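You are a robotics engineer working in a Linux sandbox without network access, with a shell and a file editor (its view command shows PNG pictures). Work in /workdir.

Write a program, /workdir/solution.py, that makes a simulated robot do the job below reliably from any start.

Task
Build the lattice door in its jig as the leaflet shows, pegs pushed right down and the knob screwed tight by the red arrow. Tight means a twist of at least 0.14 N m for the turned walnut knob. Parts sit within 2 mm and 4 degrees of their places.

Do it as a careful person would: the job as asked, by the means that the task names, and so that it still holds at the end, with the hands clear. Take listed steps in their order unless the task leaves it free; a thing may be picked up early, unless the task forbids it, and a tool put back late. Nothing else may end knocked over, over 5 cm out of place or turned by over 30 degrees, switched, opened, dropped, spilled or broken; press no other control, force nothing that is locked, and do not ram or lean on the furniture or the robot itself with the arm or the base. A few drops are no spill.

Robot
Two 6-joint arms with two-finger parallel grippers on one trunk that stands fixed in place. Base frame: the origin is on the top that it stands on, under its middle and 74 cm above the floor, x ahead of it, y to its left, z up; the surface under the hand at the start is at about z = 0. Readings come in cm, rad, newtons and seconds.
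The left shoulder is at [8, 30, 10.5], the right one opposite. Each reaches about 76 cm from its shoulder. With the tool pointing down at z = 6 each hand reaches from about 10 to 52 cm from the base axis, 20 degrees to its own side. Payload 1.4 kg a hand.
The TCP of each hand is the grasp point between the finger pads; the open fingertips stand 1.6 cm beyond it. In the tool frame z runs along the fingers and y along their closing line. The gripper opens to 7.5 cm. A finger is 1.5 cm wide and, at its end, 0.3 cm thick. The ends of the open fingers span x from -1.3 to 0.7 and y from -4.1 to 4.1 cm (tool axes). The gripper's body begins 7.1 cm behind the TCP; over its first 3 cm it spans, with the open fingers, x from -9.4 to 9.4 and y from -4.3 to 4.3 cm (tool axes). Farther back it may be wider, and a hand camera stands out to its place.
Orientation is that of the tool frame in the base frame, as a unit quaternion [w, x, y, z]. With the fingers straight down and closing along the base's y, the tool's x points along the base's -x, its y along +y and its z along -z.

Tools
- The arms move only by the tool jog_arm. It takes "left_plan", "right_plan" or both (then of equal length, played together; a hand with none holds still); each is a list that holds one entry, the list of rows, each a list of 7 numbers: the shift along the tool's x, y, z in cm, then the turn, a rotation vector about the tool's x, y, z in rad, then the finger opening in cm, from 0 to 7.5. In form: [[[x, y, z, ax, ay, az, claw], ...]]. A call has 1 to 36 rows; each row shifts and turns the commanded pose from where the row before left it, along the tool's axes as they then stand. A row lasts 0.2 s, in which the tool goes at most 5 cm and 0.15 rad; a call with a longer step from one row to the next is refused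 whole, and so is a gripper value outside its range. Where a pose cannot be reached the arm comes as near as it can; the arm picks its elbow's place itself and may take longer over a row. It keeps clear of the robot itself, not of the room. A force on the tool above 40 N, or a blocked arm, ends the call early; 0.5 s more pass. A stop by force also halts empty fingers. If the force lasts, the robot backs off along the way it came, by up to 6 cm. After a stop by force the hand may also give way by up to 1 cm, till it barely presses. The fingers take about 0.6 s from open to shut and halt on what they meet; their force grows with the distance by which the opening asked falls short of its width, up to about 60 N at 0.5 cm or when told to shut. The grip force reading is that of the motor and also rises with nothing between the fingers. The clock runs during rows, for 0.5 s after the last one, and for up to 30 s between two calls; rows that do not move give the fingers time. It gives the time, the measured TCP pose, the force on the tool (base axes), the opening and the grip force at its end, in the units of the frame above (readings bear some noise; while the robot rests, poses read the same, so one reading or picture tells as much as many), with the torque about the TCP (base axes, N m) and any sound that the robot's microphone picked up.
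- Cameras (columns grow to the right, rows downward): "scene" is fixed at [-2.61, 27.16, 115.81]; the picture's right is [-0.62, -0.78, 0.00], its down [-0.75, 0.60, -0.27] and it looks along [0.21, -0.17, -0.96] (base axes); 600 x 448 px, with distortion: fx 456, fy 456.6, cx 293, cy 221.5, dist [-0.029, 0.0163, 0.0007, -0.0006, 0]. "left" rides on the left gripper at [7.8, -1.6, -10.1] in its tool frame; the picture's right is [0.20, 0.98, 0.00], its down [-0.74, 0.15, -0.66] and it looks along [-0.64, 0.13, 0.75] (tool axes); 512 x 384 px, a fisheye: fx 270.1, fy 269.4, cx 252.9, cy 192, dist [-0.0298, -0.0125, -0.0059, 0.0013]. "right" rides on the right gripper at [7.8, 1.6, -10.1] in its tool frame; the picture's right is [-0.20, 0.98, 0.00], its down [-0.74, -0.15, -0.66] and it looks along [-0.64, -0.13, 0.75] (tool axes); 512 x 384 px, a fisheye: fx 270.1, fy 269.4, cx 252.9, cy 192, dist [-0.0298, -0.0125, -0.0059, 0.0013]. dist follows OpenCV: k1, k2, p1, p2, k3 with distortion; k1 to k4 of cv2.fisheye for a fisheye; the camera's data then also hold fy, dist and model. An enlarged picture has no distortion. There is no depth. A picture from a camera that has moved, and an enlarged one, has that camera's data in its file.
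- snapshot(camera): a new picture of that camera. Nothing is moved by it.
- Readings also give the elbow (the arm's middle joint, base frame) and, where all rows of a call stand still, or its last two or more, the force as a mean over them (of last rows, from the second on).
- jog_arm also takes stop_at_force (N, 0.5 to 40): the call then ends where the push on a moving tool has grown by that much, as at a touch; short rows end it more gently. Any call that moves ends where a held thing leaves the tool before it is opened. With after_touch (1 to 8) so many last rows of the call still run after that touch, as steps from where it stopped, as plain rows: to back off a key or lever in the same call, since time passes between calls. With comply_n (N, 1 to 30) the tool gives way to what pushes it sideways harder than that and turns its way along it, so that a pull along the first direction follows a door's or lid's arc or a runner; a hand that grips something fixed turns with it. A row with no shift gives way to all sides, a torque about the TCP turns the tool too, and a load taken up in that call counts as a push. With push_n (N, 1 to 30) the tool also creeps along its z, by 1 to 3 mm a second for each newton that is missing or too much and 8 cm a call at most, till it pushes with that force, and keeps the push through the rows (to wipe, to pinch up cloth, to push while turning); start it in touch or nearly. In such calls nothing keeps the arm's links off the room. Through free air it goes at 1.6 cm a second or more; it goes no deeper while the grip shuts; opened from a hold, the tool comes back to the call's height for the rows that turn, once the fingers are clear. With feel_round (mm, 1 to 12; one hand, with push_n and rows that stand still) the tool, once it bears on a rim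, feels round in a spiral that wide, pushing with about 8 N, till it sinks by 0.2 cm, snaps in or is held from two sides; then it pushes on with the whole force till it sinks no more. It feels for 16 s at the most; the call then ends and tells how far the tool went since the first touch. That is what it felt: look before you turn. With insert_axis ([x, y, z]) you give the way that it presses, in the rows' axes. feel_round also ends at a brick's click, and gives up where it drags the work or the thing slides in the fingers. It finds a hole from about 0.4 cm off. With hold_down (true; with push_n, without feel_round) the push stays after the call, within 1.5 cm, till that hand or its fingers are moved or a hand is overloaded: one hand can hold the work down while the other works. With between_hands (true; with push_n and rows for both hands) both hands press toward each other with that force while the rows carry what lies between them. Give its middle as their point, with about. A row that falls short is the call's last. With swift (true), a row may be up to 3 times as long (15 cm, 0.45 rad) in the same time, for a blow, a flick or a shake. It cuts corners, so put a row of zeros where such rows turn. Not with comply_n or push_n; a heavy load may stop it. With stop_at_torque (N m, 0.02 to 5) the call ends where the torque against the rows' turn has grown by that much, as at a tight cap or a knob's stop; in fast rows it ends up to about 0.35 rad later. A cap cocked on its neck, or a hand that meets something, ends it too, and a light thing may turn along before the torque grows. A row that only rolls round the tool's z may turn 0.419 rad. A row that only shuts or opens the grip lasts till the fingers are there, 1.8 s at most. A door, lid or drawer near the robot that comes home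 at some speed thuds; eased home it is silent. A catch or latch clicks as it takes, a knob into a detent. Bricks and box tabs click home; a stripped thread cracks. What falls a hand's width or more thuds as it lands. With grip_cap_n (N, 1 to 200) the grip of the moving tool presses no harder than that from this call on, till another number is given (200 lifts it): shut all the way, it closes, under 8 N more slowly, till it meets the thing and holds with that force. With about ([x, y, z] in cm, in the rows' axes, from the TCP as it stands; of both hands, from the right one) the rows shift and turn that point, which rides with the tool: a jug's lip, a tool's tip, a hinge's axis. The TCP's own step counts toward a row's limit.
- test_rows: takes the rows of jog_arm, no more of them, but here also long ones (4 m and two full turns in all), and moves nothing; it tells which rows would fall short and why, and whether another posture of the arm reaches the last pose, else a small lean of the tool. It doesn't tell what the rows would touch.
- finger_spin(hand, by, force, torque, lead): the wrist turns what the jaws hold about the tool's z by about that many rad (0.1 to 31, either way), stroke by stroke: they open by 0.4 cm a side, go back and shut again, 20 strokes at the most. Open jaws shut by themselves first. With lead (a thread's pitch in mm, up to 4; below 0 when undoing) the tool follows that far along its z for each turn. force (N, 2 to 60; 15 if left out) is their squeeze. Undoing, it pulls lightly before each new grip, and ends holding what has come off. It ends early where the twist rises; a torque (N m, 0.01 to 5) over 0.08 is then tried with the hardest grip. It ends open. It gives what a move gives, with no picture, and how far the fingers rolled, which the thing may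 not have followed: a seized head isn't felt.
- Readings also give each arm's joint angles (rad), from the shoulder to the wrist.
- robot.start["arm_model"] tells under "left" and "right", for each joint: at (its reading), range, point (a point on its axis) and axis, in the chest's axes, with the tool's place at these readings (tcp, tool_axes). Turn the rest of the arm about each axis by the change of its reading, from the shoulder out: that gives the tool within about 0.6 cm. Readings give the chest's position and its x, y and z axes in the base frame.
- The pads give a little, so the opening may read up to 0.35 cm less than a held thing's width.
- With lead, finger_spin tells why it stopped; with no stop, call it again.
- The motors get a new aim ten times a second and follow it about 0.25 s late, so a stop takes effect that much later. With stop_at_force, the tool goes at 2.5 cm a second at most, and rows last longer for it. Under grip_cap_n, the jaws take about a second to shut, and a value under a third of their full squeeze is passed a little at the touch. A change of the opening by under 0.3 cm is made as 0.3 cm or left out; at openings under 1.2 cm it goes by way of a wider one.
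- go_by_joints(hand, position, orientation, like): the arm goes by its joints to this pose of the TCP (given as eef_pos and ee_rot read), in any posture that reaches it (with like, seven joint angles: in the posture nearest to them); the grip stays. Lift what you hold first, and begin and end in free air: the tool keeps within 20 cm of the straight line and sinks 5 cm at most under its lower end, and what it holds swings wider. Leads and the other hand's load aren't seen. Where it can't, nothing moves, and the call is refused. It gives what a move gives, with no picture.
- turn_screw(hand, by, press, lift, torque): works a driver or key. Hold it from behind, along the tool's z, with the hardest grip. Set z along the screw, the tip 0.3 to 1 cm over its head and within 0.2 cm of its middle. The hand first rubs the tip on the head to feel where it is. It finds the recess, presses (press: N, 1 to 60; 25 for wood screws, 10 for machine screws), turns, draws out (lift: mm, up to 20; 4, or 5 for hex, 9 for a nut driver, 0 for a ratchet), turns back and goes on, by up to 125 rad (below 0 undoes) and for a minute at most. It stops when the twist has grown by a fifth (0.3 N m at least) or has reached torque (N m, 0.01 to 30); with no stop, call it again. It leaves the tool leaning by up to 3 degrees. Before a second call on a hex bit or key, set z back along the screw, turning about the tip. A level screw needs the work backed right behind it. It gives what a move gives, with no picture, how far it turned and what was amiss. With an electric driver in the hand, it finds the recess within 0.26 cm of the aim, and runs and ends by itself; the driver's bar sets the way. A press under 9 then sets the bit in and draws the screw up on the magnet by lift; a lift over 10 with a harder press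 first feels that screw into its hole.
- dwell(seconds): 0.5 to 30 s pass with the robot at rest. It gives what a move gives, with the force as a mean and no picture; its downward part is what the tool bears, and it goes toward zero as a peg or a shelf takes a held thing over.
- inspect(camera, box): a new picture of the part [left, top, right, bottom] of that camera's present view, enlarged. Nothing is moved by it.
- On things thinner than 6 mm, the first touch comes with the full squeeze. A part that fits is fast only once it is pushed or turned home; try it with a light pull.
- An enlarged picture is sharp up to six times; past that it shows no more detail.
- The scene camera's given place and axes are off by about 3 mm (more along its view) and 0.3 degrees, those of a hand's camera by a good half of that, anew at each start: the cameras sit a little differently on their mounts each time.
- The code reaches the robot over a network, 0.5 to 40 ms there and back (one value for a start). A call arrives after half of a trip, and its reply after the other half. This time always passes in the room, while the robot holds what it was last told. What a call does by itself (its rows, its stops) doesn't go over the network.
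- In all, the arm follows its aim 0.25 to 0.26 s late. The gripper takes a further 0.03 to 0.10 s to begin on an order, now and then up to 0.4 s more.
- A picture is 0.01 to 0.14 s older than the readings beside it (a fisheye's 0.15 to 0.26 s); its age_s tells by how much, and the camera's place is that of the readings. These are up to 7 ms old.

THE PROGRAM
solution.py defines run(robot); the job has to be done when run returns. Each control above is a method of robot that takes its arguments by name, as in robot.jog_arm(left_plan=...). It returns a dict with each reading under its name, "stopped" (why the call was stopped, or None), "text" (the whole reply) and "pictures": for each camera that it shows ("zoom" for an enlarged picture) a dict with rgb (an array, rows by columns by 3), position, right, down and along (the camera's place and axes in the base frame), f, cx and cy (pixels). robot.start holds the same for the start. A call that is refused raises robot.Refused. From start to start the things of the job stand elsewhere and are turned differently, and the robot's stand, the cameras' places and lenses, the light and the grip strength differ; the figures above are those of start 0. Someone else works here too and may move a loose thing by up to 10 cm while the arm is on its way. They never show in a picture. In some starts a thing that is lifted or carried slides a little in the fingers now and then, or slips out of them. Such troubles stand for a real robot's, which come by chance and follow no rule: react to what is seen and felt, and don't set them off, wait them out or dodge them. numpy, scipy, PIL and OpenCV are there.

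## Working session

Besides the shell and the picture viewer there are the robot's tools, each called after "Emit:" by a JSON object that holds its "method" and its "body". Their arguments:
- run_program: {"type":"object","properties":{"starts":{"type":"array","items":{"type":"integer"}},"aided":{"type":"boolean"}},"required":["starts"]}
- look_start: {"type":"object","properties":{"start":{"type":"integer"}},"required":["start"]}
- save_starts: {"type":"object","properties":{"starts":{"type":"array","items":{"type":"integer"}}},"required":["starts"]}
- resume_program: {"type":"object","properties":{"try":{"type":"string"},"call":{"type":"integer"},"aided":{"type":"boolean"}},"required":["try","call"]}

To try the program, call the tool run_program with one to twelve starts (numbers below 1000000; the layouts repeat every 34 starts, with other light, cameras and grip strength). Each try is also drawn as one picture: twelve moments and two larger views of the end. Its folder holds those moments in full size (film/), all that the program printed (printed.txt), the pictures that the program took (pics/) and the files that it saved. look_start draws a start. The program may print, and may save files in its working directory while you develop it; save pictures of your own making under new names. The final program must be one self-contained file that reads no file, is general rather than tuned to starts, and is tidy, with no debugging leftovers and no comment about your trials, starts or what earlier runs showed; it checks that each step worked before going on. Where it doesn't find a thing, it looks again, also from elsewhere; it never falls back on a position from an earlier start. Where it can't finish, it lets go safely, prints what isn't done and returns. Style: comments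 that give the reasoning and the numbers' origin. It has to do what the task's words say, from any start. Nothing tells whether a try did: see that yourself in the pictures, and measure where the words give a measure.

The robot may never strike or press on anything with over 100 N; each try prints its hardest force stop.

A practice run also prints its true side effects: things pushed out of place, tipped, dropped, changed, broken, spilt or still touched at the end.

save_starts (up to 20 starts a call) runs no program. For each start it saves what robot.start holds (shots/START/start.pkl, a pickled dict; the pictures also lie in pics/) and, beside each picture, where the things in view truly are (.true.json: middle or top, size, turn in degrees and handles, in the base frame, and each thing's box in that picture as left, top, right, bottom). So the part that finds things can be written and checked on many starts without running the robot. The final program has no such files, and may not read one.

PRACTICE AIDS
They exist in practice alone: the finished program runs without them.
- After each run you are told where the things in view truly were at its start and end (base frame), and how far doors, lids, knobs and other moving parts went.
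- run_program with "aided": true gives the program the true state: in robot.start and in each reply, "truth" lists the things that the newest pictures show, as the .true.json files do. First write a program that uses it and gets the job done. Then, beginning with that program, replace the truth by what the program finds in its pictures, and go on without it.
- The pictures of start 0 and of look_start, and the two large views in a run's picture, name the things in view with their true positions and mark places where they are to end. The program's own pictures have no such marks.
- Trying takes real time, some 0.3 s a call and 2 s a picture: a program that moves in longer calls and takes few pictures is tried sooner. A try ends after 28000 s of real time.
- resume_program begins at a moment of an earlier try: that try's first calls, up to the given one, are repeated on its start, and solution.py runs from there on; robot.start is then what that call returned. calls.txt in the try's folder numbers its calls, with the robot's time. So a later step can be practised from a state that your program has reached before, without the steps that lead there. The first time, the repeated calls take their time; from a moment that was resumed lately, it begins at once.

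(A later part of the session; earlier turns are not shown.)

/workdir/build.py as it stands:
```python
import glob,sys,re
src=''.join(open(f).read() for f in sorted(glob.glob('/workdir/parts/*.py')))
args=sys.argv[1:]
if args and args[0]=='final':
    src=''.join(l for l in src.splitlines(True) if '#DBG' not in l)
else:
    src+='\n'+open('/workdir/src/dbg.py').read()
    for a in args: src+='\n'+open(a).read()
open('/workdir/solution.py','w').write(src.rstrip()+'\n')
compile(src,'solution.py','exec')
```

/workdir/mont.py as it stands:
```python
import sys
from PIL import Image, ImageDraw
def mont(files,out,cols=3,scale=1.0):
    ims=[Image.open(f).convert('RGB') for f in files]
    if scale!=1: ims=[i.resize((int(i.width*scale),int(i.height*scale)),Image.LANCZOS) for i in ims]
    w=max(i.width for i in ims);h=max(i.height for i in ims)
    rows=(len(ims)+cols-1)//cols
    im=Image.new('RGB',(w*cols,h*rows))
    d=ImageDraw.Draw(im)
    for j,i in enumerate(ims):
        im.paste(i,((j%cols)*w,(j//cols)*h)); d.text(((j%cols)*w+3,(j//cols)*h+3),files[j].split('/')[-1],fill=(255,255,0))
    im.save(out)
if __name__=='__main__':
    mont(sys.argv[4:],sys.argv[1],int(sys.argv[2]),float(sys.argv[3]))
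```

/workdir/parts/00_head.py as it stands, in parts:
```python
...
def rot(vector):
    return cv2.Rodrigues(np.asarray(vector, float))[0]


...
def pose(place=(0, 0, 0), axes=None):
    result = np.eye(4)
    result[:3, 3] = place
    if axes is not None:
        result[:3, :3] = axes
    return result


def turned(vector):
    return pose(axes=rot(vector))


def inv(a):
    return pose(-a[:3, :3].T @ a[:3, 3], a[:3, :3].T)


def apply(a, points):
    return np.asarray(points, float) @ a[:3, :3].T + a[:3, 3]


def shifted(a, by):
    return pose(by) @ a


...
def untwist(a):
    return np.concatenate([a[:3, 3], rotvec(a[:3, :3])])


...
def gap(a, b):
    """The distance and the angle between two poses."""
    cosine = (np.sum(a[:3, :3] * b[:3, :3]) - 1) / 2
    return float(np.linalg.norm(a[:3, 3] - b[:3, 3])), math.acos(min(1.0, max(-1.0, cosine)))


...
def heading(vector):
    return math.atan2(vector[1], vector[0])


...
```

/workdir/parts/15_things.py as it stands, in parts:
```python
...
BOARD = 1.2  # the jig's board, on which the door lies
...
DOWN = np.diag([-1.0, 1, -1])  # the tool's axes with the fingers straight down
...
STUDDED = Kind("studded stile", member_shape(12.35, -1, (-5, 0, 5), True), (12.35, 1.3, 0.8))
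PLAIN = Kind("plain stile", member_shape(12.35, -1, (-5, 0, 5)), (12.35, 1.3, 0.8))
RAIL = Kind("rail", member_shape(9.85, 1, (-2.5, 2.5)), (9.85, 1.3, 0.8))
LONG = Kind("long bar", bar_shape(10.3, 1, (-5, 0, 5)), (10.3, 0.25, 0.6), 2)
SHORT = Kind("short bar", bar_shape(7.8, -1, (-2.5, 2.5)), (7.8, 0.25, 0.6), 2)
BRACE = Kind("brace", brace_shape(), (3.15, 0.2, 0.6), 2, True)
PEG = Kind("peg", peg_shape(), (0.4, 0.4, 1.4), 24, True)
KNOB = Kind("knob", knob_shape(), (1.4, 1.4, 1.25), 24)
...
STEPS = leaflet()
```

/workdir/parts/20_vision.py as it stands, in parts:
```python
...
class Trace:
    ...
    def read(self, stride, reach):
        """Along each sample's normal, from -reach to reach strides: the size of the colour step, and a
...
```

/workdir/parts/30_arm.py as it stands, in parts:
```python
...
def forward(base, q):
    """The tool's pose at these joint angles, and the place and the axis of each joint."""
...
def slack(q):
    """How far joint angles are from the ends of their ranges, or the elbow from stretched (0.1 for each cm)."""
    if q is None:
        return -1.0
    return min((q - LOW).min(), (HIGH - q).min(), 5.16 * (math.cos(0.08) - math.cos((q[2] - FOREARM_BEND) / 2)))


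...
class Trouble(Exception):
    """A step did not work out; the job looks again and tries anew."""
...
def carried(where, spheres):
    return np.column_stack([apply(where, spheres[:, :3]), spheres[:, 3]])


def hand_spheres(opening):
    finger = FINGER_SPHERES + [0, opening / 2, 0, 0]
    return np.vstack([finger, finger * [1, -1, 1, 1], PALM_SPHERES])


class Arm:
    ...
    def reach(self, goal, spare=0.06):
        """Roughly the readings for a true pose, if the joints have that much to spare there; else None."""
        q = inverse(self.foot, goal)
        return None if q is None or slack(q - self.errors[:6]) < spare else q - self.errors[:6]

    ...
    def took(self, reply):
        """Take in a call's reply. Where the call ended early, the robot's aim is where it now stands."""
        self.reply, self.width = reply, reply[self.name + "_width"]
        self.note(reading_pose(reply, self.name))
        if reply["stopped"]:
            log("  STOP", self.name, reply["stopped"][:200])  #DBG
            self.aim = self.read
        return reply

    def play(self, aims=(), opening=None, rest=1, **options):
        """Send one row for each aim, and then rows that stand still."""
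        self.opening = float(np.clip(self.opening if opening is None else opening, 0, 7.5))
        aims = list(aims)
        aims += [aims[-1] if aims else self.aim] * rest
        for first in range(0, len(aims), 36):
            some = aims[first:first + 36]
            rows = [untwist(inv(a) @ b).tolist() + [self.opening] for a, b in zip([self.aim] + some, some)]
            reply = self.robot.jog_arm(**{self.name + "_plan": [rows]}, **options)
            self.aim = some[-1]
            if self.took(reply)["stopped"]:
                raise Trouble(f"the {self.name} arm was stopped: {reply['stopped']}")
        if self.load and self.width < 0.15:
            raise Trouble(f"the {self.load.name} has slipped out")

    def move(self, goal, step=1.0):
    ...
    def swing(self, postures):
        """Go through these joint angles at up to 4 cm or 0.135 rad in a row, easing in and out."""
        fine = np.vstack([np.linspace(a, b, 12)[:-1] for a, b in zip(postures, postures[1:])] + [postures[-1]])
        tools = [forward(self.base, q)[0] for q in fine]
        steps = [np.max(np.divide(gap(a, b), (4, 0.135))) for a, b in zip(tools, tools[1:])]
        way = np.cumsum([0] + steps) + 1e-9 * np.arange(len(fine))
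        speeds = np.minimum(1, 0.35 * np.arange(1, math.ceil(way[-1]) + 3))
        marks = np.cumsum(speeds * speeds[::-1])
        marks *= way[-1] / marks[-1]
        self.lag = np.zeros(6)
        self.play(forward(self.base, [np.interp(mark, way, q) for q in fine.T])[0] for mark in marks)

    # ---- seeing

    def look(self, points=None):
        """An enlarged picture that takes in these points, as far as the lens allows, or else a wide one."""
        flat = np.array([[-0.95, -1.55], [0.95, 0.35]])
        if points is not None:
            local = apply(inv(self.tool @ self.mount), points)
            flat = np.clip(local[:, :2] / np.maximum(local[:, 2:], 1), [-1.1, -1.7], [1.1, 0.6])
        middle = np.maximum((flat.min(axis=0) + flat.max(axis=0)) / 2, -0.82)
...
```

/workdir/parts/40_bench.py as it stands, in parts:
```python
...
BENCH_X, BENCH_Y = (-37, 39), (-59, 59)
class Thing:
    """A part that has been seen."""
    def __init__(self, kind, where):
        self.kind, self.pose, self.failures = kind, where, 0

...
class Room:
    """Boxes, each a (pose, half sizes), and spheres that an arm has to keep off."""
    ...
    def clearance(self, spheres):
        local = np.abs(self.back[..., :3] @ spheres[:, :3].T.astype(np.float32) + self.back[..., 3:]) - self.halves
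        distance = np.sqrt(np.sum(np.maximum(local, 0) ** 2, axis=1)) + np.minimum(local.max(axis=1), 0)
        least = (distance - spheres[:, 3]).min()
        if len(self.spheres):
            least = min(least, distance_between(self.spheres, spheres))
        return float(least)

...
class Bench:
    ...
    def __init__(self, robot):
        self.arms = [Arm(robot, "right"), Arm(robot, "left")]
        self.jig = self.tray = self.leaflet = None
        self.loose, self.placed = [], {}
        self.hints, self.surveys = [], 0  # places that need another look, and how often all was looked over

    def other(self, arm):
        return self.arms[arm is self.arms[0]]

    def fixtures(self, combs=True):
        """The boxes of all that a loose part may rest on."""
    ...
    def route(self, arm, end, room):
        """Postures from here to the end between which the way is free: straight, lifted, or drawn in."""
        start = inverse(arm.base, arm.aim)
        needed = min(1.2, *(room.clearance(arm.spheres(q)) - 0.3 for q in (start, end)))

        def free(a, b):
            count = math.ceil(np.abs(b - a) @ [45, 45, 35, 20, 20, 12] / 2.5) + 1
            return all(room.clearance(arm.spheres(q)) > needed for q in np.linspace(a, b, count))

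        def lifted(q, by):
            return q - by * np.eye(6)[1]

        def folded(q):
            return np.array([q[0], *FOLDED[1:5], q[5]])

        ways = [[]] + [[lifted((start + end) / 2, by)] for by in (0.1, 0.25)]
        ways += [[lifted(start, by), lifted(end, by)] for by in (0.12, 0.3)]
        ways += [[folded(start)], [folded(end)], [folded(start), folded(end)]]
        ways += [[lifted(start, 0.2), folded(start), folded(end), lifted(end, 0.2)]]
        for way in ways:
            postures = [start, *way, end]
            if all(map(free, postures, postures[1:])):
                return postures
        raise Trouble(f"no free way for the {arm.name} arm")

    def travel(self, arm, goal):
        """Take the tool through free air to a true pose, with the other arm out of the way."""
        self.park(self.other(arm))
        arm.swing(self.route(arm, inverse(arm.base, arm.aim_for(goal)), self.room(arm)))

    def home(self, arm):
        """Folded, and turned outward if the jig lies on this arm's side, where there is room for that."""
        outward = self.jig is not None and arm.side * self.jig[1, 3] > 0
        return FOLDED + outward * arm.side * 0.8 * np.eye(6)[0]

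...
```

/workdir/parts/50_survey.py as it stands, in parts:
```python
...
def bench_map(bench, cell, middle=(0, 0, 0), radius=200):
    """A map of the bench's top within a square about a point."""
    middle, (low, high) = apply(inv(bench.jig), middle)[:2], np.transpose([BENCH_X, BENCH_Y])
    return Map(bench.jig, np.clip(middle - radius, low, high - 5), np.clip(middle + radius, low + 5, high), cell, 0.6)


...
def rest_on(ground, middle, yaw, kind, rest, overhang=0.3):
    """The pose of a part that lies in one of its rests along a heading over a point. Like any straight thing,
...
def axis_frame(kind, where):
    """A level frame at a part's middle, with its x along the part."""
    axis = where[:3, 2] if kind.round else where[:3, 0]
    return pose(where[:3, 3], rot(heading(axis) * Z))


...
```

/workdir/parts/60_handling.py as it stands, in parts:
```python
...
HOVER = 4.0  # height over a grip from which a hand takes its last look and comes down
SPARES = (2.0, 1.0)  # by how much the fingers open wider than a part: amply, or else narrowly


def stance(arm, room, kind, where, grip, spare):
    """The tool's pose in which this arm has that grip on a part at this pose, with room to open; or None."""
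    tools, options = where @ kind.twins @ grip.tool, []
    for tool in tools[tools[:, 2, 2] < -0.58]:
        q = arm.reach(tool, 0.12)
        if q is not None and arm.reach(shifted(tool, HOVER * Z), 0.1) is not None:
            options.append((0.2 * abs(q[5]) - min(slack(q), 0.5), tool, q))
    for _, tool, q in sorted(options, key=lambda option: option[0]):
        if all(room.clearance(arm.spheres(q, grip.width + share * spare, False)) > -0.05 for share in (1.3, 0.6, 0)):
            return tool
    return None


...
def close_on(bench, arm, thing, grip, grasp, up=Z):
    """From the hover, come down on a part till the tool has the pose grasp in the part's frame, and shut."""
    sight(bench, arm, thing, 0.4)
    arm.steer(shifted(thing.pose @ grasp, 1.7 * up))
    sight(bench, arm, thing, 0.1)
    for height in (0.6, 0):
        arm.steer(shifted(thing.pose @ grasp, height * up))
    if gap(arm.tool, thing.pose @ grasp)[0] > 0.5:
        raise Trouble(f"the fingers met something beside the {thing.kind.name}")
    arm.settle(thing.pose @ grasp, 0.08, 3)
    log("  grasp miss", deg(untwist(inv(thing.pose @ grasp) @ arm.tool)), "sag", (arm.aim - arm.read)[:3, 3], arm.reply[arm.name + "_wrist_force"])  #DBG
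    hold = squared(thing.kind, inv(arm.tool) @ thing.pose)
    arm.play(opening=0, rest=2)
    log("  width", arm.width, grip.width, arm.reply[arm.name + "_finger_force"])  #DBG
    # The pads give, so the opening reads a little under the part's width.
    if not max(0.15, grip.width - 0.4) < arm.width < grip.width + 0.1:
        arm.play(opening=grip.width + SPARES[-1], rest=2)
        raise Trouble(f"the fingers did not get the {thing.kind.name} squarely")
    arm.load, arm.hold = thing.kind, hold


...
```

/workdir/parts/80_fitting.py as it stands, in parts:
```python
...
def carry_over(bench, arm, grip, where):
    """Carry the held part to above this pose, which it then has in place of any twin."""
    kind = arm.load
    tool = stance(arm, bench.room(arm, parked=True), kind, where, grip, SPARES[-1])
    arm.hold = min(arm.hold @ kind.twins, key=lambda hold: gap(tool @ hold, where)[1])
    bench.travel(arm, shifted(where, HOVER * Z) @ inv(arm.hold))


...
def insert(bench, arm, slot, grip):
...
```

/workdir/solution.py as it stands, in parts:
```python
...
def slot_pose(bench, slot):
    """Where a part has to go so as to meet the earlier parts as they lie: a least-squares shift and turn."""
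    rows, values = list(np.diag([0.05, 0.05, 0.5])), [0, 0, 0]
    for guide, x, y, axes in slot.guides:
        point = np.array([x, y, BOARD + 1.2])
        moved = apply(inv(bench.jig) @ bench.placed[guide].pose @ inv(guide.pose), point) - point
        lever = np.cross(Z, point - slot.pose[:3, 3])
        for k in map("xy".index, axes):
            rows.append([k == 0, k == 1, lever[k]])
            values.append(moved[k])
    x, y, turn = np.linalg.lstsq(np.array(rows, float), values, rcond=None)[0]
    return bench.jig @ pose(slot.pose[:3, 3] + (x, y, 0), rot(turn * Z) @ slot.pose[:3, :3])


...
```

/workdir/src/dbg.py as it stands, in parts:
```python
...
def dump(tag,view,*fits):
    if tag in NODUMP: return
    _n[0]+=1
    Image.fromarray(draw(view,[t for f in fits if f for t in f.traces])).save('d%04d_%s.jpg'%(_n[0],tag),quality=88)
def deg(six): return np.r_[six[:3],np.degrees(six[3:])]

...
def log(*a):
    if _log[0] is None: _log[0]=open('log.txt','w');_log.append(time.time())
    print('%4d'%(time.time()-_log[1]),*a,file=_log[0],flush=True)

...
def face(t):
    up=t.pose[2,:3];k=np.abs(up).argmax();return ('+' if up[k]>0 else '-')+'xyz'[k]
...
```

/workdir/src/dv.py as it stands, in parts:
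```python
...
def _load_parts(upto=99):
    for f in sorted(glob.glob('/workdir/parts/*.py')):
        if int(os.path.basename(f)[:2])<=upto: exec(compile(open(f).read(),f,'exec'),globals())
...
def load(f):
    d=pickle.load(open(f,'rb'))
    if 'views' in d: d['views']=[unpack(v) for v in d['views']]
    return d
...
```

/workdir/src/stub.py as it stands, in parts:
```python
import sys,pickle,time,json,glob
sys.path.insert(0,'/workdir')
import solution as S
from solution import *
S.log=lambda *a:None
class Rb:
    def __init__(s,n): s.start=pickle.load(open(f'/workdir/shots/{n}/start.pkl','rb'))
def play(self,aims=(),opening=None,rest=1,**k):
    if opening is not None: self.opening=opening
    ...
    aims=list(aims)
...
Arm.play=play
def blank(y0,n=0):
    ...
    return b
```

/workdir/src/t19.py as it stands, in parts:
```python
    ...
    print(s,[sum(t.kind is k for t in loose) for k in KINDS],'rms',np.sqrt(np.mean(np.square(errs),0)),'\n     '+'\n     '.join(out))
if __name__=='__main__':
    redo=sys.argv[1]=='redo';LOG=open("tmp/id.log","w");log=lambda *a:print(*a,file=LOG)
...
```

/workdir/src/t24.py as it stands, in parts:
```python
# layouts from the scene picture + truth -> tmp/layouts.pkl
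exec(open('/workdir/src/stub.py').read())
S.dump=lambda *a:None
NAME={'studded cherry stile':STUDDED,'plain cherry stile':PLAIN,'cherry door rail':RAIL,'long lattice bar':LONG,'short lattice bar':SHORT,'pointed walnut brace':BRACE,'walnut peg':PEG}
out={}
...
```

```bash
cd /workdir; cp -r parts tmp/parts_029; python3 - <<'E'
import re
def sub(f,a,b):
    s=open('parts/'+f).read();assert s.count(a)==1,(f,a,s.count(a));open('parts/'+f,'w').write(s.replace(a,b))
# ---- arm
sub('30_arm.py','''            log("  STOP", self.name, reply["stopped"][:200])  #DBG
            self.aim = self.read
        return reply
''','''            log("  STOP", self.name, reply["stopped"][:200])  #DBG
        if "out of reach" in reply["text"]: log("  SHORT", self.name, self.q, reply["text"].split("out of reach")[1].splitlines()[0][34:160])  #DBG
        if reply["stopped"] or "out of reach" in reply["text"]:
            self.aim = self.read
        return reply
''')
sub('30_arm.py','''"""Take in a call's reply. Where the call ended early, the robot's aim is where it now stands."""''',
 '''"""Take in a call's reply. Where the call ended early or fell short, the aim is about where the tool is."""''')
sub('30_arm.py','''        self.lag = np.zeros(6)
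        self.play(forward(self.base, [np.interp(mark, way, q) for q in fine.T])[0] for mark in marks)
''','''        self.lag = np.zeros(6)
        self.play(forward(self.base, [np.interp(mark, way, q) for q in fine.T])[0] for mark in marks)
        # Rows are relative, so each one that falls short shifts the robot's aim from ours for good. A move by
        # joints to the same pose, being absolute, puts that right. Friction alone leaves up to 0.3 cm and 0.008 rad.
        if max(np.divide(gap(tools[-1], self.read), (0.4, 0.01))) > 1:
            log("  SYNC", self.name, deg(untwist(inv(tools[-1]) @ self.read)))  #DBG
            self.aim = tools[-1]
            self.check(self.robot.go_by_joints(
                hand=self.name, position=self.aim[:3, 3].tolist(), like=np.insert(postures[-1], 2, 0).tolist(),
                orientation=np.roll(Rotation.from_matrix(self.aim[:3, :3]).as_quat(), 1).tolist()))
''')
sub('30_arm.py','''            if self.took(reply)["stopped"]:
                raise Trouble(f"the {self.name} arm was stopped: {reply['stopped']}")
        if self.load and self.width < 0.15:
            raise Trouble(f"the {self.load.name} has slipped out")
''','''            self.check(reply)
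''')
sub('30_arm.py','''    def play(self, aims=()''','''    def check(self, reply):
        if self.took(reply)["stopped"]:
            raise Trouble(f"the {self.name} arm was stopped: {reply['stopped']}")
        if self.load and self.width < 0.15:
            raise Trouble(f"the {self.load.name} has slipped out")

    def play(self, aims=()''')
# ---- route
sub('40_bench.py','''        """Postures from here to the end between which the way is free: straight, lifted, or drawn in."""''',
'''        """Postures from here to the end between which the way is free: straight, lifted or drawn in, or else
        along two trees of random postures that are grown from both ends till they meet."""''')
sub('40_bench.py','''                return postures
        raise Trouble(f"no free way''','''                return postures
        trees = [[start]], [[end]]
        for _ in range(250):
            via = self.rng.dirichlet((1, 1, 1)) @ [start, end, folded(start)] + self.rng.normal(0, [0.4, 0.25, 0.25, 0.2, 0.2, 0.5])
            ways = [min(tree, key=lambda way: np.abs(way[-1] - via).sum()) for tree in trees]
            joined = [slack(via) > 0.1 and free(via, way[-1]) for way in ways]
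            if all(joined):
                log("  RRT", arm.name, _, len(ways[0]), len(ways[1]))  #DBG
                return ways[0] + [via] + ways[1][::-1]
            for tree, way in itertools.compress(zip(trees, ways), joined):
                tree.append(way + [via])
        raise Trouble(f"no free way''')
sub('40_bench.py','''        self.hints, self.surveys = [], 0  # places that need another look, and how often all was looked over
''','''        self.hints, self.surveys = [], 0  # places that need another look, and how often all was looked over
        self.misses, self.setbacks = [], 0  # places where taking failed, and troubles since the last part went in
        self.rng = np.random.default_rng(0)
''')
sub('40_bench.py','''self.kind, self.pose, self.failures = kind, where, 0''','''self.kind, self.pose = kind, where''')
E
cat > parts/70_plan.py <<'E'
# ------------------------------------------------------------------------------------------------ planning

# One carry: an arm takes the part with a grip, opening by a spare, and leaves it at a target (None: its slot).
# With a relay, which is a pose in the air and a grip, the other hand takes the part over on the way.
Carry = collections.namedtuple("Carry", "cost arm grip spare target relay", defaults=(None, None, None))


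def slot_pose(bench, slot):
    """Where a part has to go so as to meet the earlier parts as they lie: a least-squares shift and turn."""
    rows, values = list(np.diag([0.05, 0.05, 0.5])), [0, 0, 0]
    for guide, x, y, axes in slot.guides:
        point = np.array([x, y, BOARD + 1.2])
        moved = apply(inv(bench.jig) @ bench.placed[guide].pose @ inv(guide.pose), point) - point
        lever = np.cross(Z, point - slot.pose[:3, 3])
        for k in map("xy".index, axes):
            rows.append([k == 0, k == 1, lever[k]])
            values.append(moved[k])
    x, y, turn = np.linalg.lstsq(np.array(rows, float), values, rcond=None)[0]
    return bench.jig @ pose(slot.pose[:3, 3] + (x, y, 0), rot(turn * Z) @ slot.pose[:3, :3])


def turns_left(kind, where):
    """How many quarter turns a part is from upright."""
    return round(math.acos(np.clip((where @ kind.twins)[:, 2, 2].max(), -1, 1)) / (math.pi / 2))


def ways_to_take(bench, thing):
    """All the grips that either arm can have on a loose part, the best first. After setbacks, chance has a
    say, so that the same mistake is not made again and again."""
    found, missed = [], sum(np.linalg.norm(place - thing.place) < 2 for place in bench.misses)
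    for arm in bench.arms:
        room = bench.room(arm, thing, parked=True)
        for grip in thing.kind.grips:
            spare = next((s for s in SPARES if stance(arm, room, thing.kind, thing.pose, grip, s) is not None), None)
            if spare:
                cost = grip.cost + SPARES.index(spare) + missed + bench.rng.uniform(0, 0.6) * min(bench.setbacks, 3)
                found.append(Carry(cost, arm, grip, spare))
    return sorted(found, key=lambda carry: carry.cost)


def ways_to_fit(bench, slot):
    """All the grips with which either arm can put a part in its slot, the best first. They come from above,
    and to be spun, the knob has to stand right on the tool's axis."""
    found, where = [], slot_pose(bench, slot)
    grips = [grip for grip in slot.kind.grips if grip.tool[2, 2] < (-0.999 if slot.kind is KNOB else -0.8)]
    for arm in bench.arms:
        room = bench.room(arm, parked=True)
        across = 0.06 * max(0, 3 - arm.side * where[1, 3])  # on the other hand's side, that hand cannot look on
        found += [Carry(grip.cost + across, arm, grip) for grip in grips
                  if stance(arm, room, slot.kind, where, grip, SPARES[1]) is not None]
    return sorted(found, key=lambda carry: carry.cost)


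def free_places(bench, thing, rest, arms, margin):
    """Poses in this rest on the bare mat, with a margin free all round; those handiest for the arms first."""
    kind, room = thing.kind, bench.room(arms[0], thing, parked=True)
    room.halves[0] = 0  # the mat itself is no obstacle
    height = -min(apply(rest, block.corners)[:, 2].min() for block in kind.shape.blocks)
    spots = bench_map(bench, margin + 0.5).points * [1, 1, 0]
    away = np.max([np.abs(np.linalg.norm(spots - arm.foot * [1, 1, 0], axis=1) - 33) for arm in arms], axis=0)
    for spot in spots[np.argsort(away + 0.02 * np.linalg.norm(spots - thing.place, axis=1))[:np.sum(away < 20)]]:
        for yaw in np.arange(1 if kind.round and abs(rest[2, 2]) > 0.9 else 16) * math.pi / 8:
            where = pose(spot + height * Z, rot(yaw * Z)) @ rest
            spheres = carried(where, kind.spheres) + [0, 0, 0, margin]
            on_bench = np.all(np.abs(apply(inv(bench.jig), spheres[:, :3])[:, :2]) < np.array([27, BENCH_Y[1] - 6]))
            if on_bench and room.clearance(spheres) > 0:
                yield where


def by_way_of_mat(bench, thing, rest, firsts, seconds, effort):
    """The best carry with one of the first grips to a free place, from which one of the second grips can take
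    the part on. With more effort, more grips and tighter places are tried."""
    kind, rooms = thing.kind, {arm: bench.room(arm, thing, parked=True) for arm in bench.arms}
    options = []
    for arms in itertools.product(bench.arms, repeat=2):
        lists = [[c for c in carries if c.arm is arm and (rest @ kind.twins @ c.grip.tool)[:, 2, 2].min() < STEEP][:4 * effort]
                 for arm, carries in zip(arms, (firsts, seconds))]
        places = free_places(bench, thing, rest, arms, 2.5 if effort == 1 else 1.3) if all(lists) else ()
        for where in itertools.islice(places, 150 * effort):
            ends = (next((c for c in carries if stance(c.arm, rooms[c.arm], kind, where, c.grip, SPARES[0]) is not None), None)
                    for carries in lists)
            ends = list(itertools.takewhile(bool, ends))
            if len(ends) == 2:
                options.append(ends[0]._replace(cost=1.5 + 0.3 * ends[0].cost + ends[1].cost, target=where))
                break
    return min(options, key=lambda carry: carry.cost, default=None)


def meeting(bench, thing, carry):
    """A relay in which the other hand gets a long part a quarter turn nearer to its top. The part is rolled
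    by 45 degrees, so that each hand comes from its own side."""
    kind, giver, taker = thing.kind, carry.arm, bench.other(carry.arm)
    rooms = [bench.room(arm, thing, parked=True) for arm in (giver, taker)]
    grips = [grip for grip in kind.grips if abs(grip.tool[0, 2]) < 0.01
             and turns_left(kind, pose(axes=DOWN) @ inv(grip.tool)) == turns_left(kind, thing.pose) - 1]
    lying, options = max(kind.rests, key=lambda rest: rest[2, :3] @ thing.pose[2, :3]), []
    for x, yaw, roll in itertools.product((30, 36), np.arange(12) * math.pi / 6, (-math.pi / 4, math.pi / 4)):
        where = pose((x, 0, 14), rot(yaw * Z) @ rot(roll * X)) @ lying
        first = stance(giver, rooms[0], kind, where, carry.grip, SPARES[0], -0.5)
        if first is not None and giver.side * first[1, 2] < -0.4:
            rooms[1].spheres = giver.spheres(giver.reach(first), carry.grip.width, False) + [0, 0, 0, 0.6]
            for grip in grips:
                second = stance(taker, rooms[1], kind, where, grip, SPARES[0])
                if second is not None:
                    ease = min(slack(arm.reach(tool @ pose(-back * Z), -1)) for back in (0, HOVER + 1)
                               for arm, tool in ((giver, first), (taker, second)))
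                    options.append((grip.cost - 3 * ease, ease, where, grip))
                    break
    return min((option for option in options if option[1] > 0.1), key=lambda option: option[0], default=())[2:]


def detour(bench, thing, takes, fits, effort):
    """A carry that leaves a part handier for its slot, and a quarter turn nearer to upright if it is not."""
    kind, turns = thing.kind, turns_left(thing.kind, thing.pose)
    onward = fits if turns < 2 else [Carry(grip.cost, arm, grip) for grip in kind.grips for arm in bench.arms]
    rests = [rest for rest in kind.rests if turns_left(kind, rest) == max(turns - 1, 0)]
    if kind.round or not turns:
        return by_way_of_mat(bench, thing, rests[0], takes, onward, effort)
    for carry in takes[:12 * effort]:
        relay = meeting(bench, thing, carry)
        for rest in rests if relay else ():
            last = by_way_of_mat(bench, thing, rest, [Carry(relay[1].cost, bench.other(carry.arm), relay[1])], onward, effort)
            if last:
                return carry._replace(cost=carry.cost + last.cost, target=last.target, relay=relay)
    return None


def plan(bench, things, slot, effort):
    """The best next carry that brings one of these parts on its way to a slot, and that part; or nothing."""
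    takes, fits = {thing: ways_to_take(bench, thing) for thing in things}, ways_to_fit(bench, slot)
    extra = {(carry.arm, id(carry.grip)): carry.cost - carry.grip.cost for carry in fits}
    options = [(carry._replace(cost=carry.cost + extra[carry.arm, id(carry.grip)]), thing)
               for thing in things for carry in takes[thing] if (carry.arm, id(carry.grip)) in extra]
    for thing in sorted(filter(takes.get, things), key=lambda thing: takes[thing][0].cost + 3 * turns_left(thing.kind, thing.pose)):
        if fits and all(carry.cost > fits[0].cost + 1.5 and not carry.target is not None for carry, _ in options):
            carry = detour(bench, thing, takes[thing], fits, effort)
            options += [(carry, thing)] if carry else []
    return min(options, key=lambda option: option[0].cost, default=())


E
python3 - <<'E'
def sub(f,a,b):
    s=open('/workdir/parts/'+f).read();assert s.count(a)==1,(f,a,s.count(a));open('/workdir/parts/'+f,'w').write(s.replace(a,b))
sub('70_plan.py','and not carry.target is not None','and carry.target is None')
sub('60_handling.py','''SPARES = (2.0, 1.0)  # by how much the fingers open wider than a part: amply, or else narrowly
''','''SPARES = (2.0, 1.0, 0.55)  # by how much the fingers open wider than a part: amply, or else more narrowly
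STEEP = -0.58  # the tool's z has to point down this much, or the palm meets the bench
''')
sub('60_handling.py','def stance(arm, room, kind, where, grip, spare):','def stance(arm, room, kind, where, grip, spare, steep=STEEP):')
sub('60_handling.py','tools[tools[:, 2, 2] < -0.58]','tools[tools[:, 2, 2] < steep]')
sub('60_handling.py','arm.play(opening=grip.width + SPARES[-1], rest=2)','arm.play(opening=grip.width + SPARES[1], rest=2)')
sub('80_fitting.py','kind, where, grip, SPARES[-1])','kind, where, grip, SPARES[1], -0.5)')
E
cat > src/t25.py <<'E'
exec(open('/workdir/src/stub.py').read())
S.log=lambda *a:None
NAME={'studded cherry stile':STUDDED,'plain cherry stile':PLAIN,'cherry door rail':RAIL,'long lattice bar':LONG,'short lattice bar':SHORT,'pointed walnut brace':BRACE,'walnut peg':PEG}
L=pickle.load(open('tmp/layouts.pkl','rb'))
def layout(s):
    b=blank(L[s]['y0']);b.jig=pose((34.1,L[s]['y0'],0));b.tray=b.jig@pose((-.6,-31.6,0));b.leaflet=(b.jig@pose((23,2,0),rot(0.52*Y))@pose((7.7,0,15)),(8,22,16))
    for a in b.arms: a.play([forward(a.base,b.home(a))[0]])
    g=Room(b.fixtures(False))
    for t in L[s]['things']:
        k=NAME[t['name']];c=np.array(t['centre'])-.4*Z*(k is STUDDED);yaw=math.radians(t['yaw']);q=round(t['tilt']/90)
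        if k is PEG: w=pose(c,rot(yaw*Z)@rot(q*math.pi/2*Y))
        else: w=rest_on(g,c,yaw,k,turned(q*math.pi/2*X));w[2,3]=c[2]
        b.loose.append(Thing(k,w));b.loose[-1].t=t
    return b
def simulate(b,s):
    out=[]
    for step in STEPS:
        for slot in step:
            for n in range(4):
                th=[t for t in b.loose if t.kind is slot.kind];o=()
                if not th: break
                t0=time.time()
                for e in (1,4):
                    o=plan(b,th,slot,e)
                    if o: break
                if not o:
                    out.append('\n    NONE %s %s'%(slot.kind.name,[(np.round(t.place,1).tolist(),round(math.degrees(heading(axis_frame(t.kind,t.pose)[:3,0]))),face(t),len(ways_to_take(b,t))) for t in th]));b.loose.remove(th[0]);break
                c,t=o
                out.append('%s%s%.1f%s%s%s'%(slot.kind.name[0],c.arm.name[0].upper(),c.cost,'' if c.target is None else 'H' if c.relay else '>','!'*(e>1),'n'*SPARES.index(c.spare))+('(%ds)'%(time.time()-t0) if time.time()-t0>5 else ''))
                if c.target is None: b.loose.remove(t);break
                t.pose=c.target
            b.placed[slot]=Thing(slot.kind,b.jig@slot.pose)
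    print(s,'y%d'%b.jig[1,3],' '.join(o for o in out if not re.fullmatch(r'.[LR][01]\.\d',o)),flush=True)
import re
if __name__=='__main__':
    for s in map(int,sys.argv[1:]): simulate(layout(s),s)
E
python3 - <<'E'
import json,glob,pickle,numpy as np
y={0:17,1:12,2:22,3:12,4:22,5:22,6:2,7:12,8:12,9:-17,10:12,12:-17,13:22,14:17,15:22,16:-17,17:22,18:22,19:-17,20:2,21:12,23:22,24:22}
out={}
for s in range(34):
    T={}
    for f in sorted(glob.glob(f'/workdir/shots/{s}/**/*.true.json',recursive=True)):
        for t in json.load(open(f))['things']: T[tuple(t['centre'])]=t
    T=list(T.values());p=[t['centre'][1]+43.6 for t in T if 'peg' in t['name'] and abs(t['centre'][2]-2.3)<.06 and t['tilt']<8]
    y0=np.median(p) if p else y.get(s)
    print(s,y.get(s),np.round(p,1),end=' | ');out[s]=dict(y0=y0,things=T)
pickle.dump(out,open('/workdir/tmp/layouts.pkl','wb'))
E
```

```text
0 17 [21.6 17.1] | 1 12 [16.7 12.1] | 2 22 [23.5 22.1] | 3 12 [14.3 12.1] | 4 22 [31.7 23.  27.5] | 5 22 [22.1 27.5] | 6 2 [2.1] | 7 12 [13. 13. 13.] | 8 12 [12.1] | 9 -17 [-16.1] | 10 12 [21.  14.5] | 11 None [22.1] | 12 -17 [-17.9] | 13 22 [24.1 22.4] | 14 17 [] | 15 22 [22.1] | 16 -17 [-17.9 -17.9 -17.9] | 17 22 [22.1] | 18 22 [22.1 22.1] | 19 -17 [-17.9] | 20 2 [11.2  7.8] | 21 12 [14.6] | 22 None [29.7] | 23 22 [26.6] | 24 22 [22.1 22.1] | 25 None [-7.9] | 26 None [22.1 28.4 31.4] | 27 None [19.2] | 28 None [-17.9 -15.7] | 29 None [17.1 17.1] | 30 None [22.1] | 31 None [] | 32 None [21.2] | 33 None [-15.  -10.6] | 
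```

```bash
cd /workdir; python3 - <<'E'
import pickle,numpy as np
L=pickle.load(open('/workdir/tmp/layouts.pkl','rb'))
y={0:17,1:12,2:22,3:12,4:22,5:22,6:2,7:12,8:12,9:-18,10:12,12:-18,13:22,14:17,15:22,16:-18,17:22,18:22,19:-18,20:2,21:12,23:22,24:22,11:22,22:22,25:-8,26:22,28:-18,29:17,30:22,33:-18}
for s in (27,31,32,22):
    print(s,[(t['name'][:5],t['centre'][1:]) for t in L[s]['things'] if ('bar' in t['name'] and t['centre'][2]>1.4) or 'stile' in t['name']])
y.update({27:17,31:22,32:12})
for s in L: L[s]['y0']=y[s]+.1
pickle.dump(L,open('/workdir/tmp/layouts.pkl','wb'))
E
python3 build.py; (python3 src/t25.py $(seq 0 2 33) > tmp/a.txt 2>&1 & python3 src/t25.py $(seq 1 2 33) > tmp/b.txt 2>&1; wait); cat tmp/a.txt tmp/b.txt
```

```text
27 [('studd', [37.5, 1.2]), ('plain', [42.2, 0.8]), ('long ', [-5.5, 1.5]), ('short', [-8.5, 1.5]), ('short', [-11.5, 1.5]), ('short', [-14.5, 1.5])]
31 [('studd', [40.8, 1.2]), ('plain', [47.3, 0.8]), ('long ', [2.5, 1.5]), ('long ', [-0.5, 1.5]), ('short', [-11.2, 1.5])]
32 [('studd', [37.0, 1.2]), ('plain', [42.6, 0.8]), ('long ', [-5.5, 1.5]), ('short', [-8.5, 1.5]), ('short', [-16.2, 1.5])]
22 [('studd', [42.6, 1.2]), ('plain', [49.2, 0.8]), ('long ', [-0.5, 1.5]), ('short', [-3.5, 1.5])]
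0 y17 pR1.5> pR1.5> sR1.8> sR2.5> bR1.9> bR3.1H 
    NONE brace [([60.0, -17.2, 0.6], -79, '+z', 0)]
2 y22 rL1.6> pR1.5> pR1.5> lR1.6> bR1.9> bR1.9> bR2.4>
4 y22 pR1.5> pR1.5> lR2.3> sR1.8> sR1.8> bR1.9> bR1.9> bR2.3> bR2.5>
6 y2 pL2.1 rL1.6> pR1.5> bR4.1H 
    NONE brace [([21.4, -39.3, 0.2], -90, '+y', 0)]
8 y12 rL1.7> 
    NONE peg [([27.0, -34.4, 0.4], -174, '-x', 12), ([38.8, -34.4, 0.4], 172, '-x', 12)] 
    NONE peg [([38.8, -34.4, 0.4], 172, '-x', 12)] sR1.8> sR2.1>n sR2.0> bR2.1> bR2.6> bR3.2H
10 y12 pR1.5> lR1.6> sR1.8> sR1.8> bR2.0 bL1.9n bR4.2H 
    NONE brace [([3.3, -8.5, 0.6], 8, '+z', 0)]
12 y-17 rL1.6> bR2.3nn bR2.3nn 
    NONE brace [([53.8, -65.3, 0.6], -131, '+z', 0)]
14 y17 pR1.5> pR1.5> pR1.5> lR2.2> 
    NONE long bar [([21.4, -19.5, 0.3], -90, '+y', 0)] 
    NONE short bar [([57.6, -18.2, 0.6], -70, '+z', 0)] bR1.9> bL2.4>
16 y-17 rL1.6> lR3.4Hn 
    NONE short bar [([64.5, -56.6, 0.6], -170, '+z', 0)]
18 y22 rL1.6> 
    NONE rail [([44.6, 65.8, 0.8], 146, '+z', 0)] pR1.5> pR1.5> pR1.5> sR2.1> bR1.9> bR2.1>
20 y2 sL1.6> pL2.2> pR1.5> bR2.3>
22 y22 rL1.9> pR1.5> 
    NONE peg [([20.4, -19.4, 0.4], 90, '-x', 20), ([41.9, -18.7, 1.3], -167, '-x', 5)] 
    NONE peg [([41.9, -18.7, 1.3], -167, '-x', 5)] lL3.6H sR1.8> 
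    NONE short bar [([62.7, -19.1, 0.6], -59, '+z', 0)] bR1.9> bR1.9> bR2.4>
24 y22 pR1.5> pR1.5> lL1.6n sL1.7n sR1.8> sR2.0> bR1.9> bR2.1>
26 y22 pR1.5> pR1.5> sR1.8> bR3.1H bR3.6H 
    NONE brace [([58.3, -18.3, 0.6], 91, '+z', 0)]
28 y-17 rL1.6> 
    NONE brace [([62.2, -59.9, 0.6], -102, '+z', 0), ([56.9, -66.9, 0.6], 2, '+z', 0)] 
    NONE brace [([56.9, -66.9, 0.6], 2, '+z', 0)]
30 y22 pR1.5> 
    NONE peg [([29.2, -21.4, 1.3], -89, '-x', 20)] sR2.0> bR1.9> bL2.1 bR2.3> bR2.6>
32 y12 pR1.5> sR2.5> bR2.1> bL2.1 
    NONE brace [([38.2, 1.5, 0.6], 176, '+z', 0)]
1 y12 pR1.5> lR2.1> sR1.8> sR1.8> bR1.9> bR1.9>
3 y12 rL1.6> pR1.5> 
    NONE peg [([29.2, -30.5, 1.3], 86, '-x', 18)] sR1.8> sR2.4> sR2.5H bR2.3>
5 y22 sL1.1n pR1.5> pR1.5> sR1.8> bR1.9> bR1.9> bR3.2H 
    NONE brace [([32.7, 6.2, 0.6], 178, '+z', 0)]
7 y12 pR1.5> sR2.1> bR1.9> bR2.1>
9 y-17 pL1.6> rL1.6> 
    NONE peg [([34.7, -64.4, 0.4], 180, '-x', 9)] lR2.0 sR2.2> 
    NONE brace [([57.5, -65.0, 0.6], 30, '+z', 0)]
11 y22 rL1.9> pR1.5> pR1.5> lR2.5> bR1.9> bR2.3> bR2.4> 
    NONE brace [([62.7, -5.2, 0.6], -29, '+z', 0)]
13 y22 pR1.5> pR1.5> bR1.9> bR1.9> bR2.3>
15 y22 rL1.6> pR1.5> pR2.0> lR2.1> sR1.8> sR1.8> bR1.9> bR1.9> bR4.2H
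17 y22 pR1.5> pR1.5> bR1.9> bL2.9> bR3.5>
19 y-17 rL1.9>
21 y12 pR1.5> sR2.4> bR1.9> bR2.1> bR2.6>n
23 y22 rL1.6> pR1.5> pR1.5> bR1.9> bR1.9> bR2.9>
25 y-7 sL2.9> rL1.6> rL1.6> bR1.5n bR1.9> bR4.4H
27 y17 rL1.6> pR1.5> pR1.5> lR1.6> bR1.9> bR1.9> bL1.9n
29 y17 pR1.5> pR1.5> sR1.8> sR2.2> bR2.5> 
    NONE brace [([42.4, -4.1, 0.6], -101, '+z', 0), ([41.2, -14.7, 0.7], -127, '+y', 0)] 
    NONE brace [([41.2, -14.7, 0.7], -127, '+y', 0)]
31 y22 rL1.9> pR1.5> pR1.9> sL1.3n bR1.9> bR2.3> bR2.3>
33 y-17 rL1.6> bR2.1
```

```bash
cd /workdir; cat > src/t26.py <<'E'
exec(open('/workdir/src/t25.py').read().split("if __name__")[0])
b=blank(22);arm=b.arms[0];b.tray=None;room=b.room(arm,parked=True)
for g in PEG.grips:
    if g.cost<1 or abs(g.tool[2,2])>.81 : continue
    r=[]
    for rest,h in ((PEG.rests[1],.4),(PEG.rests[0],1.4)):
        n=[]
        for d in (22,30,38,46):
            n.append(sum(stance(arm,room,PEG,pose((6+d,-30,h),rot(y*Z))@rest,g,2) is not None for y in np.arange(8)*math.pi/8))
        r.append(n)
    tools=PEG.rests[0]@PEG.twins@g.tool;t=tools[np.argmin(tools[:,2,2])]
    print('%.2f'%g.cost,np.round(g.tool[:3,2],2),np.round(g.tool[:3,0],2),r,'palm z %.1f'%(carried(shifted(t,1.4*Z),hand_spheres(2))@[0,0,1,-1]).min())
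E
python3 src/t26.py; python3 mont.py tmp/m.png 2 1 shots/29/pics/000_scene.png shots/10/pics/000_scene.png shots/11/pics/000_scene.png shots/3/pics/000_scene.png
```

```text
1.00 [-1.  0. -0.] [-0.  0.  1.] [[8, 8, 8, 3], [0, 0, 0, 0]] palm z -8.2
1.00 [-1.  0. -0.] [ 0. -0. -1.] [[8, 8, 8, 3], [0, 0, 0, 0]] palm z -8.3
1.45 [-0.99  0.   -0.15] [-0.15  0.    0.99] [[8, 8, 8, 8], [0, 0, 0, 0]] palm z -6.6
1.45 [-0.99  0.    0.15] [-0.15 -0.   -0.99] [[8, 8, 8, 8], [0, 0, 0, 0]] palm z -8.3
1.45 [-0.99  0.    0.15] [0.15 0.   0.99] [[8, 8, 7, 3], [0, 0, 0, 0]] palm z -8.2
1.45 [-0.99 -0.   -0.15] [ 0.15 -0.   -0.99] [[8, 8, 5, 3], [0, 0, 0, 0]] palm z -6.5
1.90 [-0.96  0.   -0.3 ] [-0.3   0.    0.96] [[8, 8, 8, 8], [0, 0, 0, 0]] palm z -5.0
1.90 [-0.96  0.    0.3 ] [-0.3  -0.   -0.96] [[8, 8, 8, 8], [0, 0, 0, 0]] palm z -6.7
1.90 [-0.96  0.    0.3 ] [0.3  0.   0.96] [[8, 8, 3, 3], [0, 0, 0, 0]] palm z -6.2
1.90 [-0.96 -0.   -0.3 ] [ 0.3  -0.   -0.96] [[8, 7, 3, 3], [0, 0, 0, 0]] palm z -4.5
2.35 [-0.9   0.   -0.43] [-0.43  0.    0.9 ] [[8, 8, 8, 7], [0, 0, 0, 0]] palm z -3.4
2.35 [-0.9   0.    0.43] [-0.43 -0.   -0.9 ] [[8, 8, 8, 8], [0, 0, 0, 0]] palm z -5.1
2.35 [-0.9   0.    0.43] [0.43 0.   0.9 ] [[8, 3, 3, 3], [0, 0, 0, 0]] palm z -4.0
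2.35 [-0.9  -0.   -0.43] [ 0.43 -0.   -0.9 ] [[8, 3, 3, 2], [0, 0, 0, 0]] palm z -2.3
2.40 [-0.72  0.   -0.7 ] [-0.7   0.    0.72] [[0, 0, 0, 0], [8, 8, 8, 8]] palm z 0.1
2.80 [-0.83  0.   -0.56] [-0.56  0.    0.83] [[7, 8, 8, 7], [0, 0, 0, 0]] palm z -1.9
2.80 [-0.83  0.    0.56] [-0.56 -0.   -0.83] [[8, 8, 8, 7], [0, 0, 0, 0]] palm z -3.6
2.80 [-0.83  0.    0.56] [0.56 0.   0.83] [[5, 3, 3, 2], [0, 0, 0, 0]] palm z -1.8
2.80 [-0.83 -0.   -0.56] [ 0.56 -0.   -0.83] [[5, 5, 3, 2], [0, 0, 0, 0]] palm z -0.1
3.25 [-0.73  0.    0.68] [0.68 0.   0.73] [[0, 0, 0, 0], [0, 0, 0, 0]] palm z -0.2
3.25 [-0.73 -0.   -0.68] [ 0.68 -0.   -0.73] [[0, 0, 0, 0], [8, 8, 8, 8]] palm z 1.5
3.70 [-0.62  0.    0.78] [0.78 0.   0.62] [[0, 0, 0, 0], [0, 0, 0, 0]] palm z -0.2
3.70 [-0.62 -0.   -0.78] [ 0.78 -0.   -0.62] [[0, 0, 0, 0], [8, 8, 8, 8]] palm z 1.5
```

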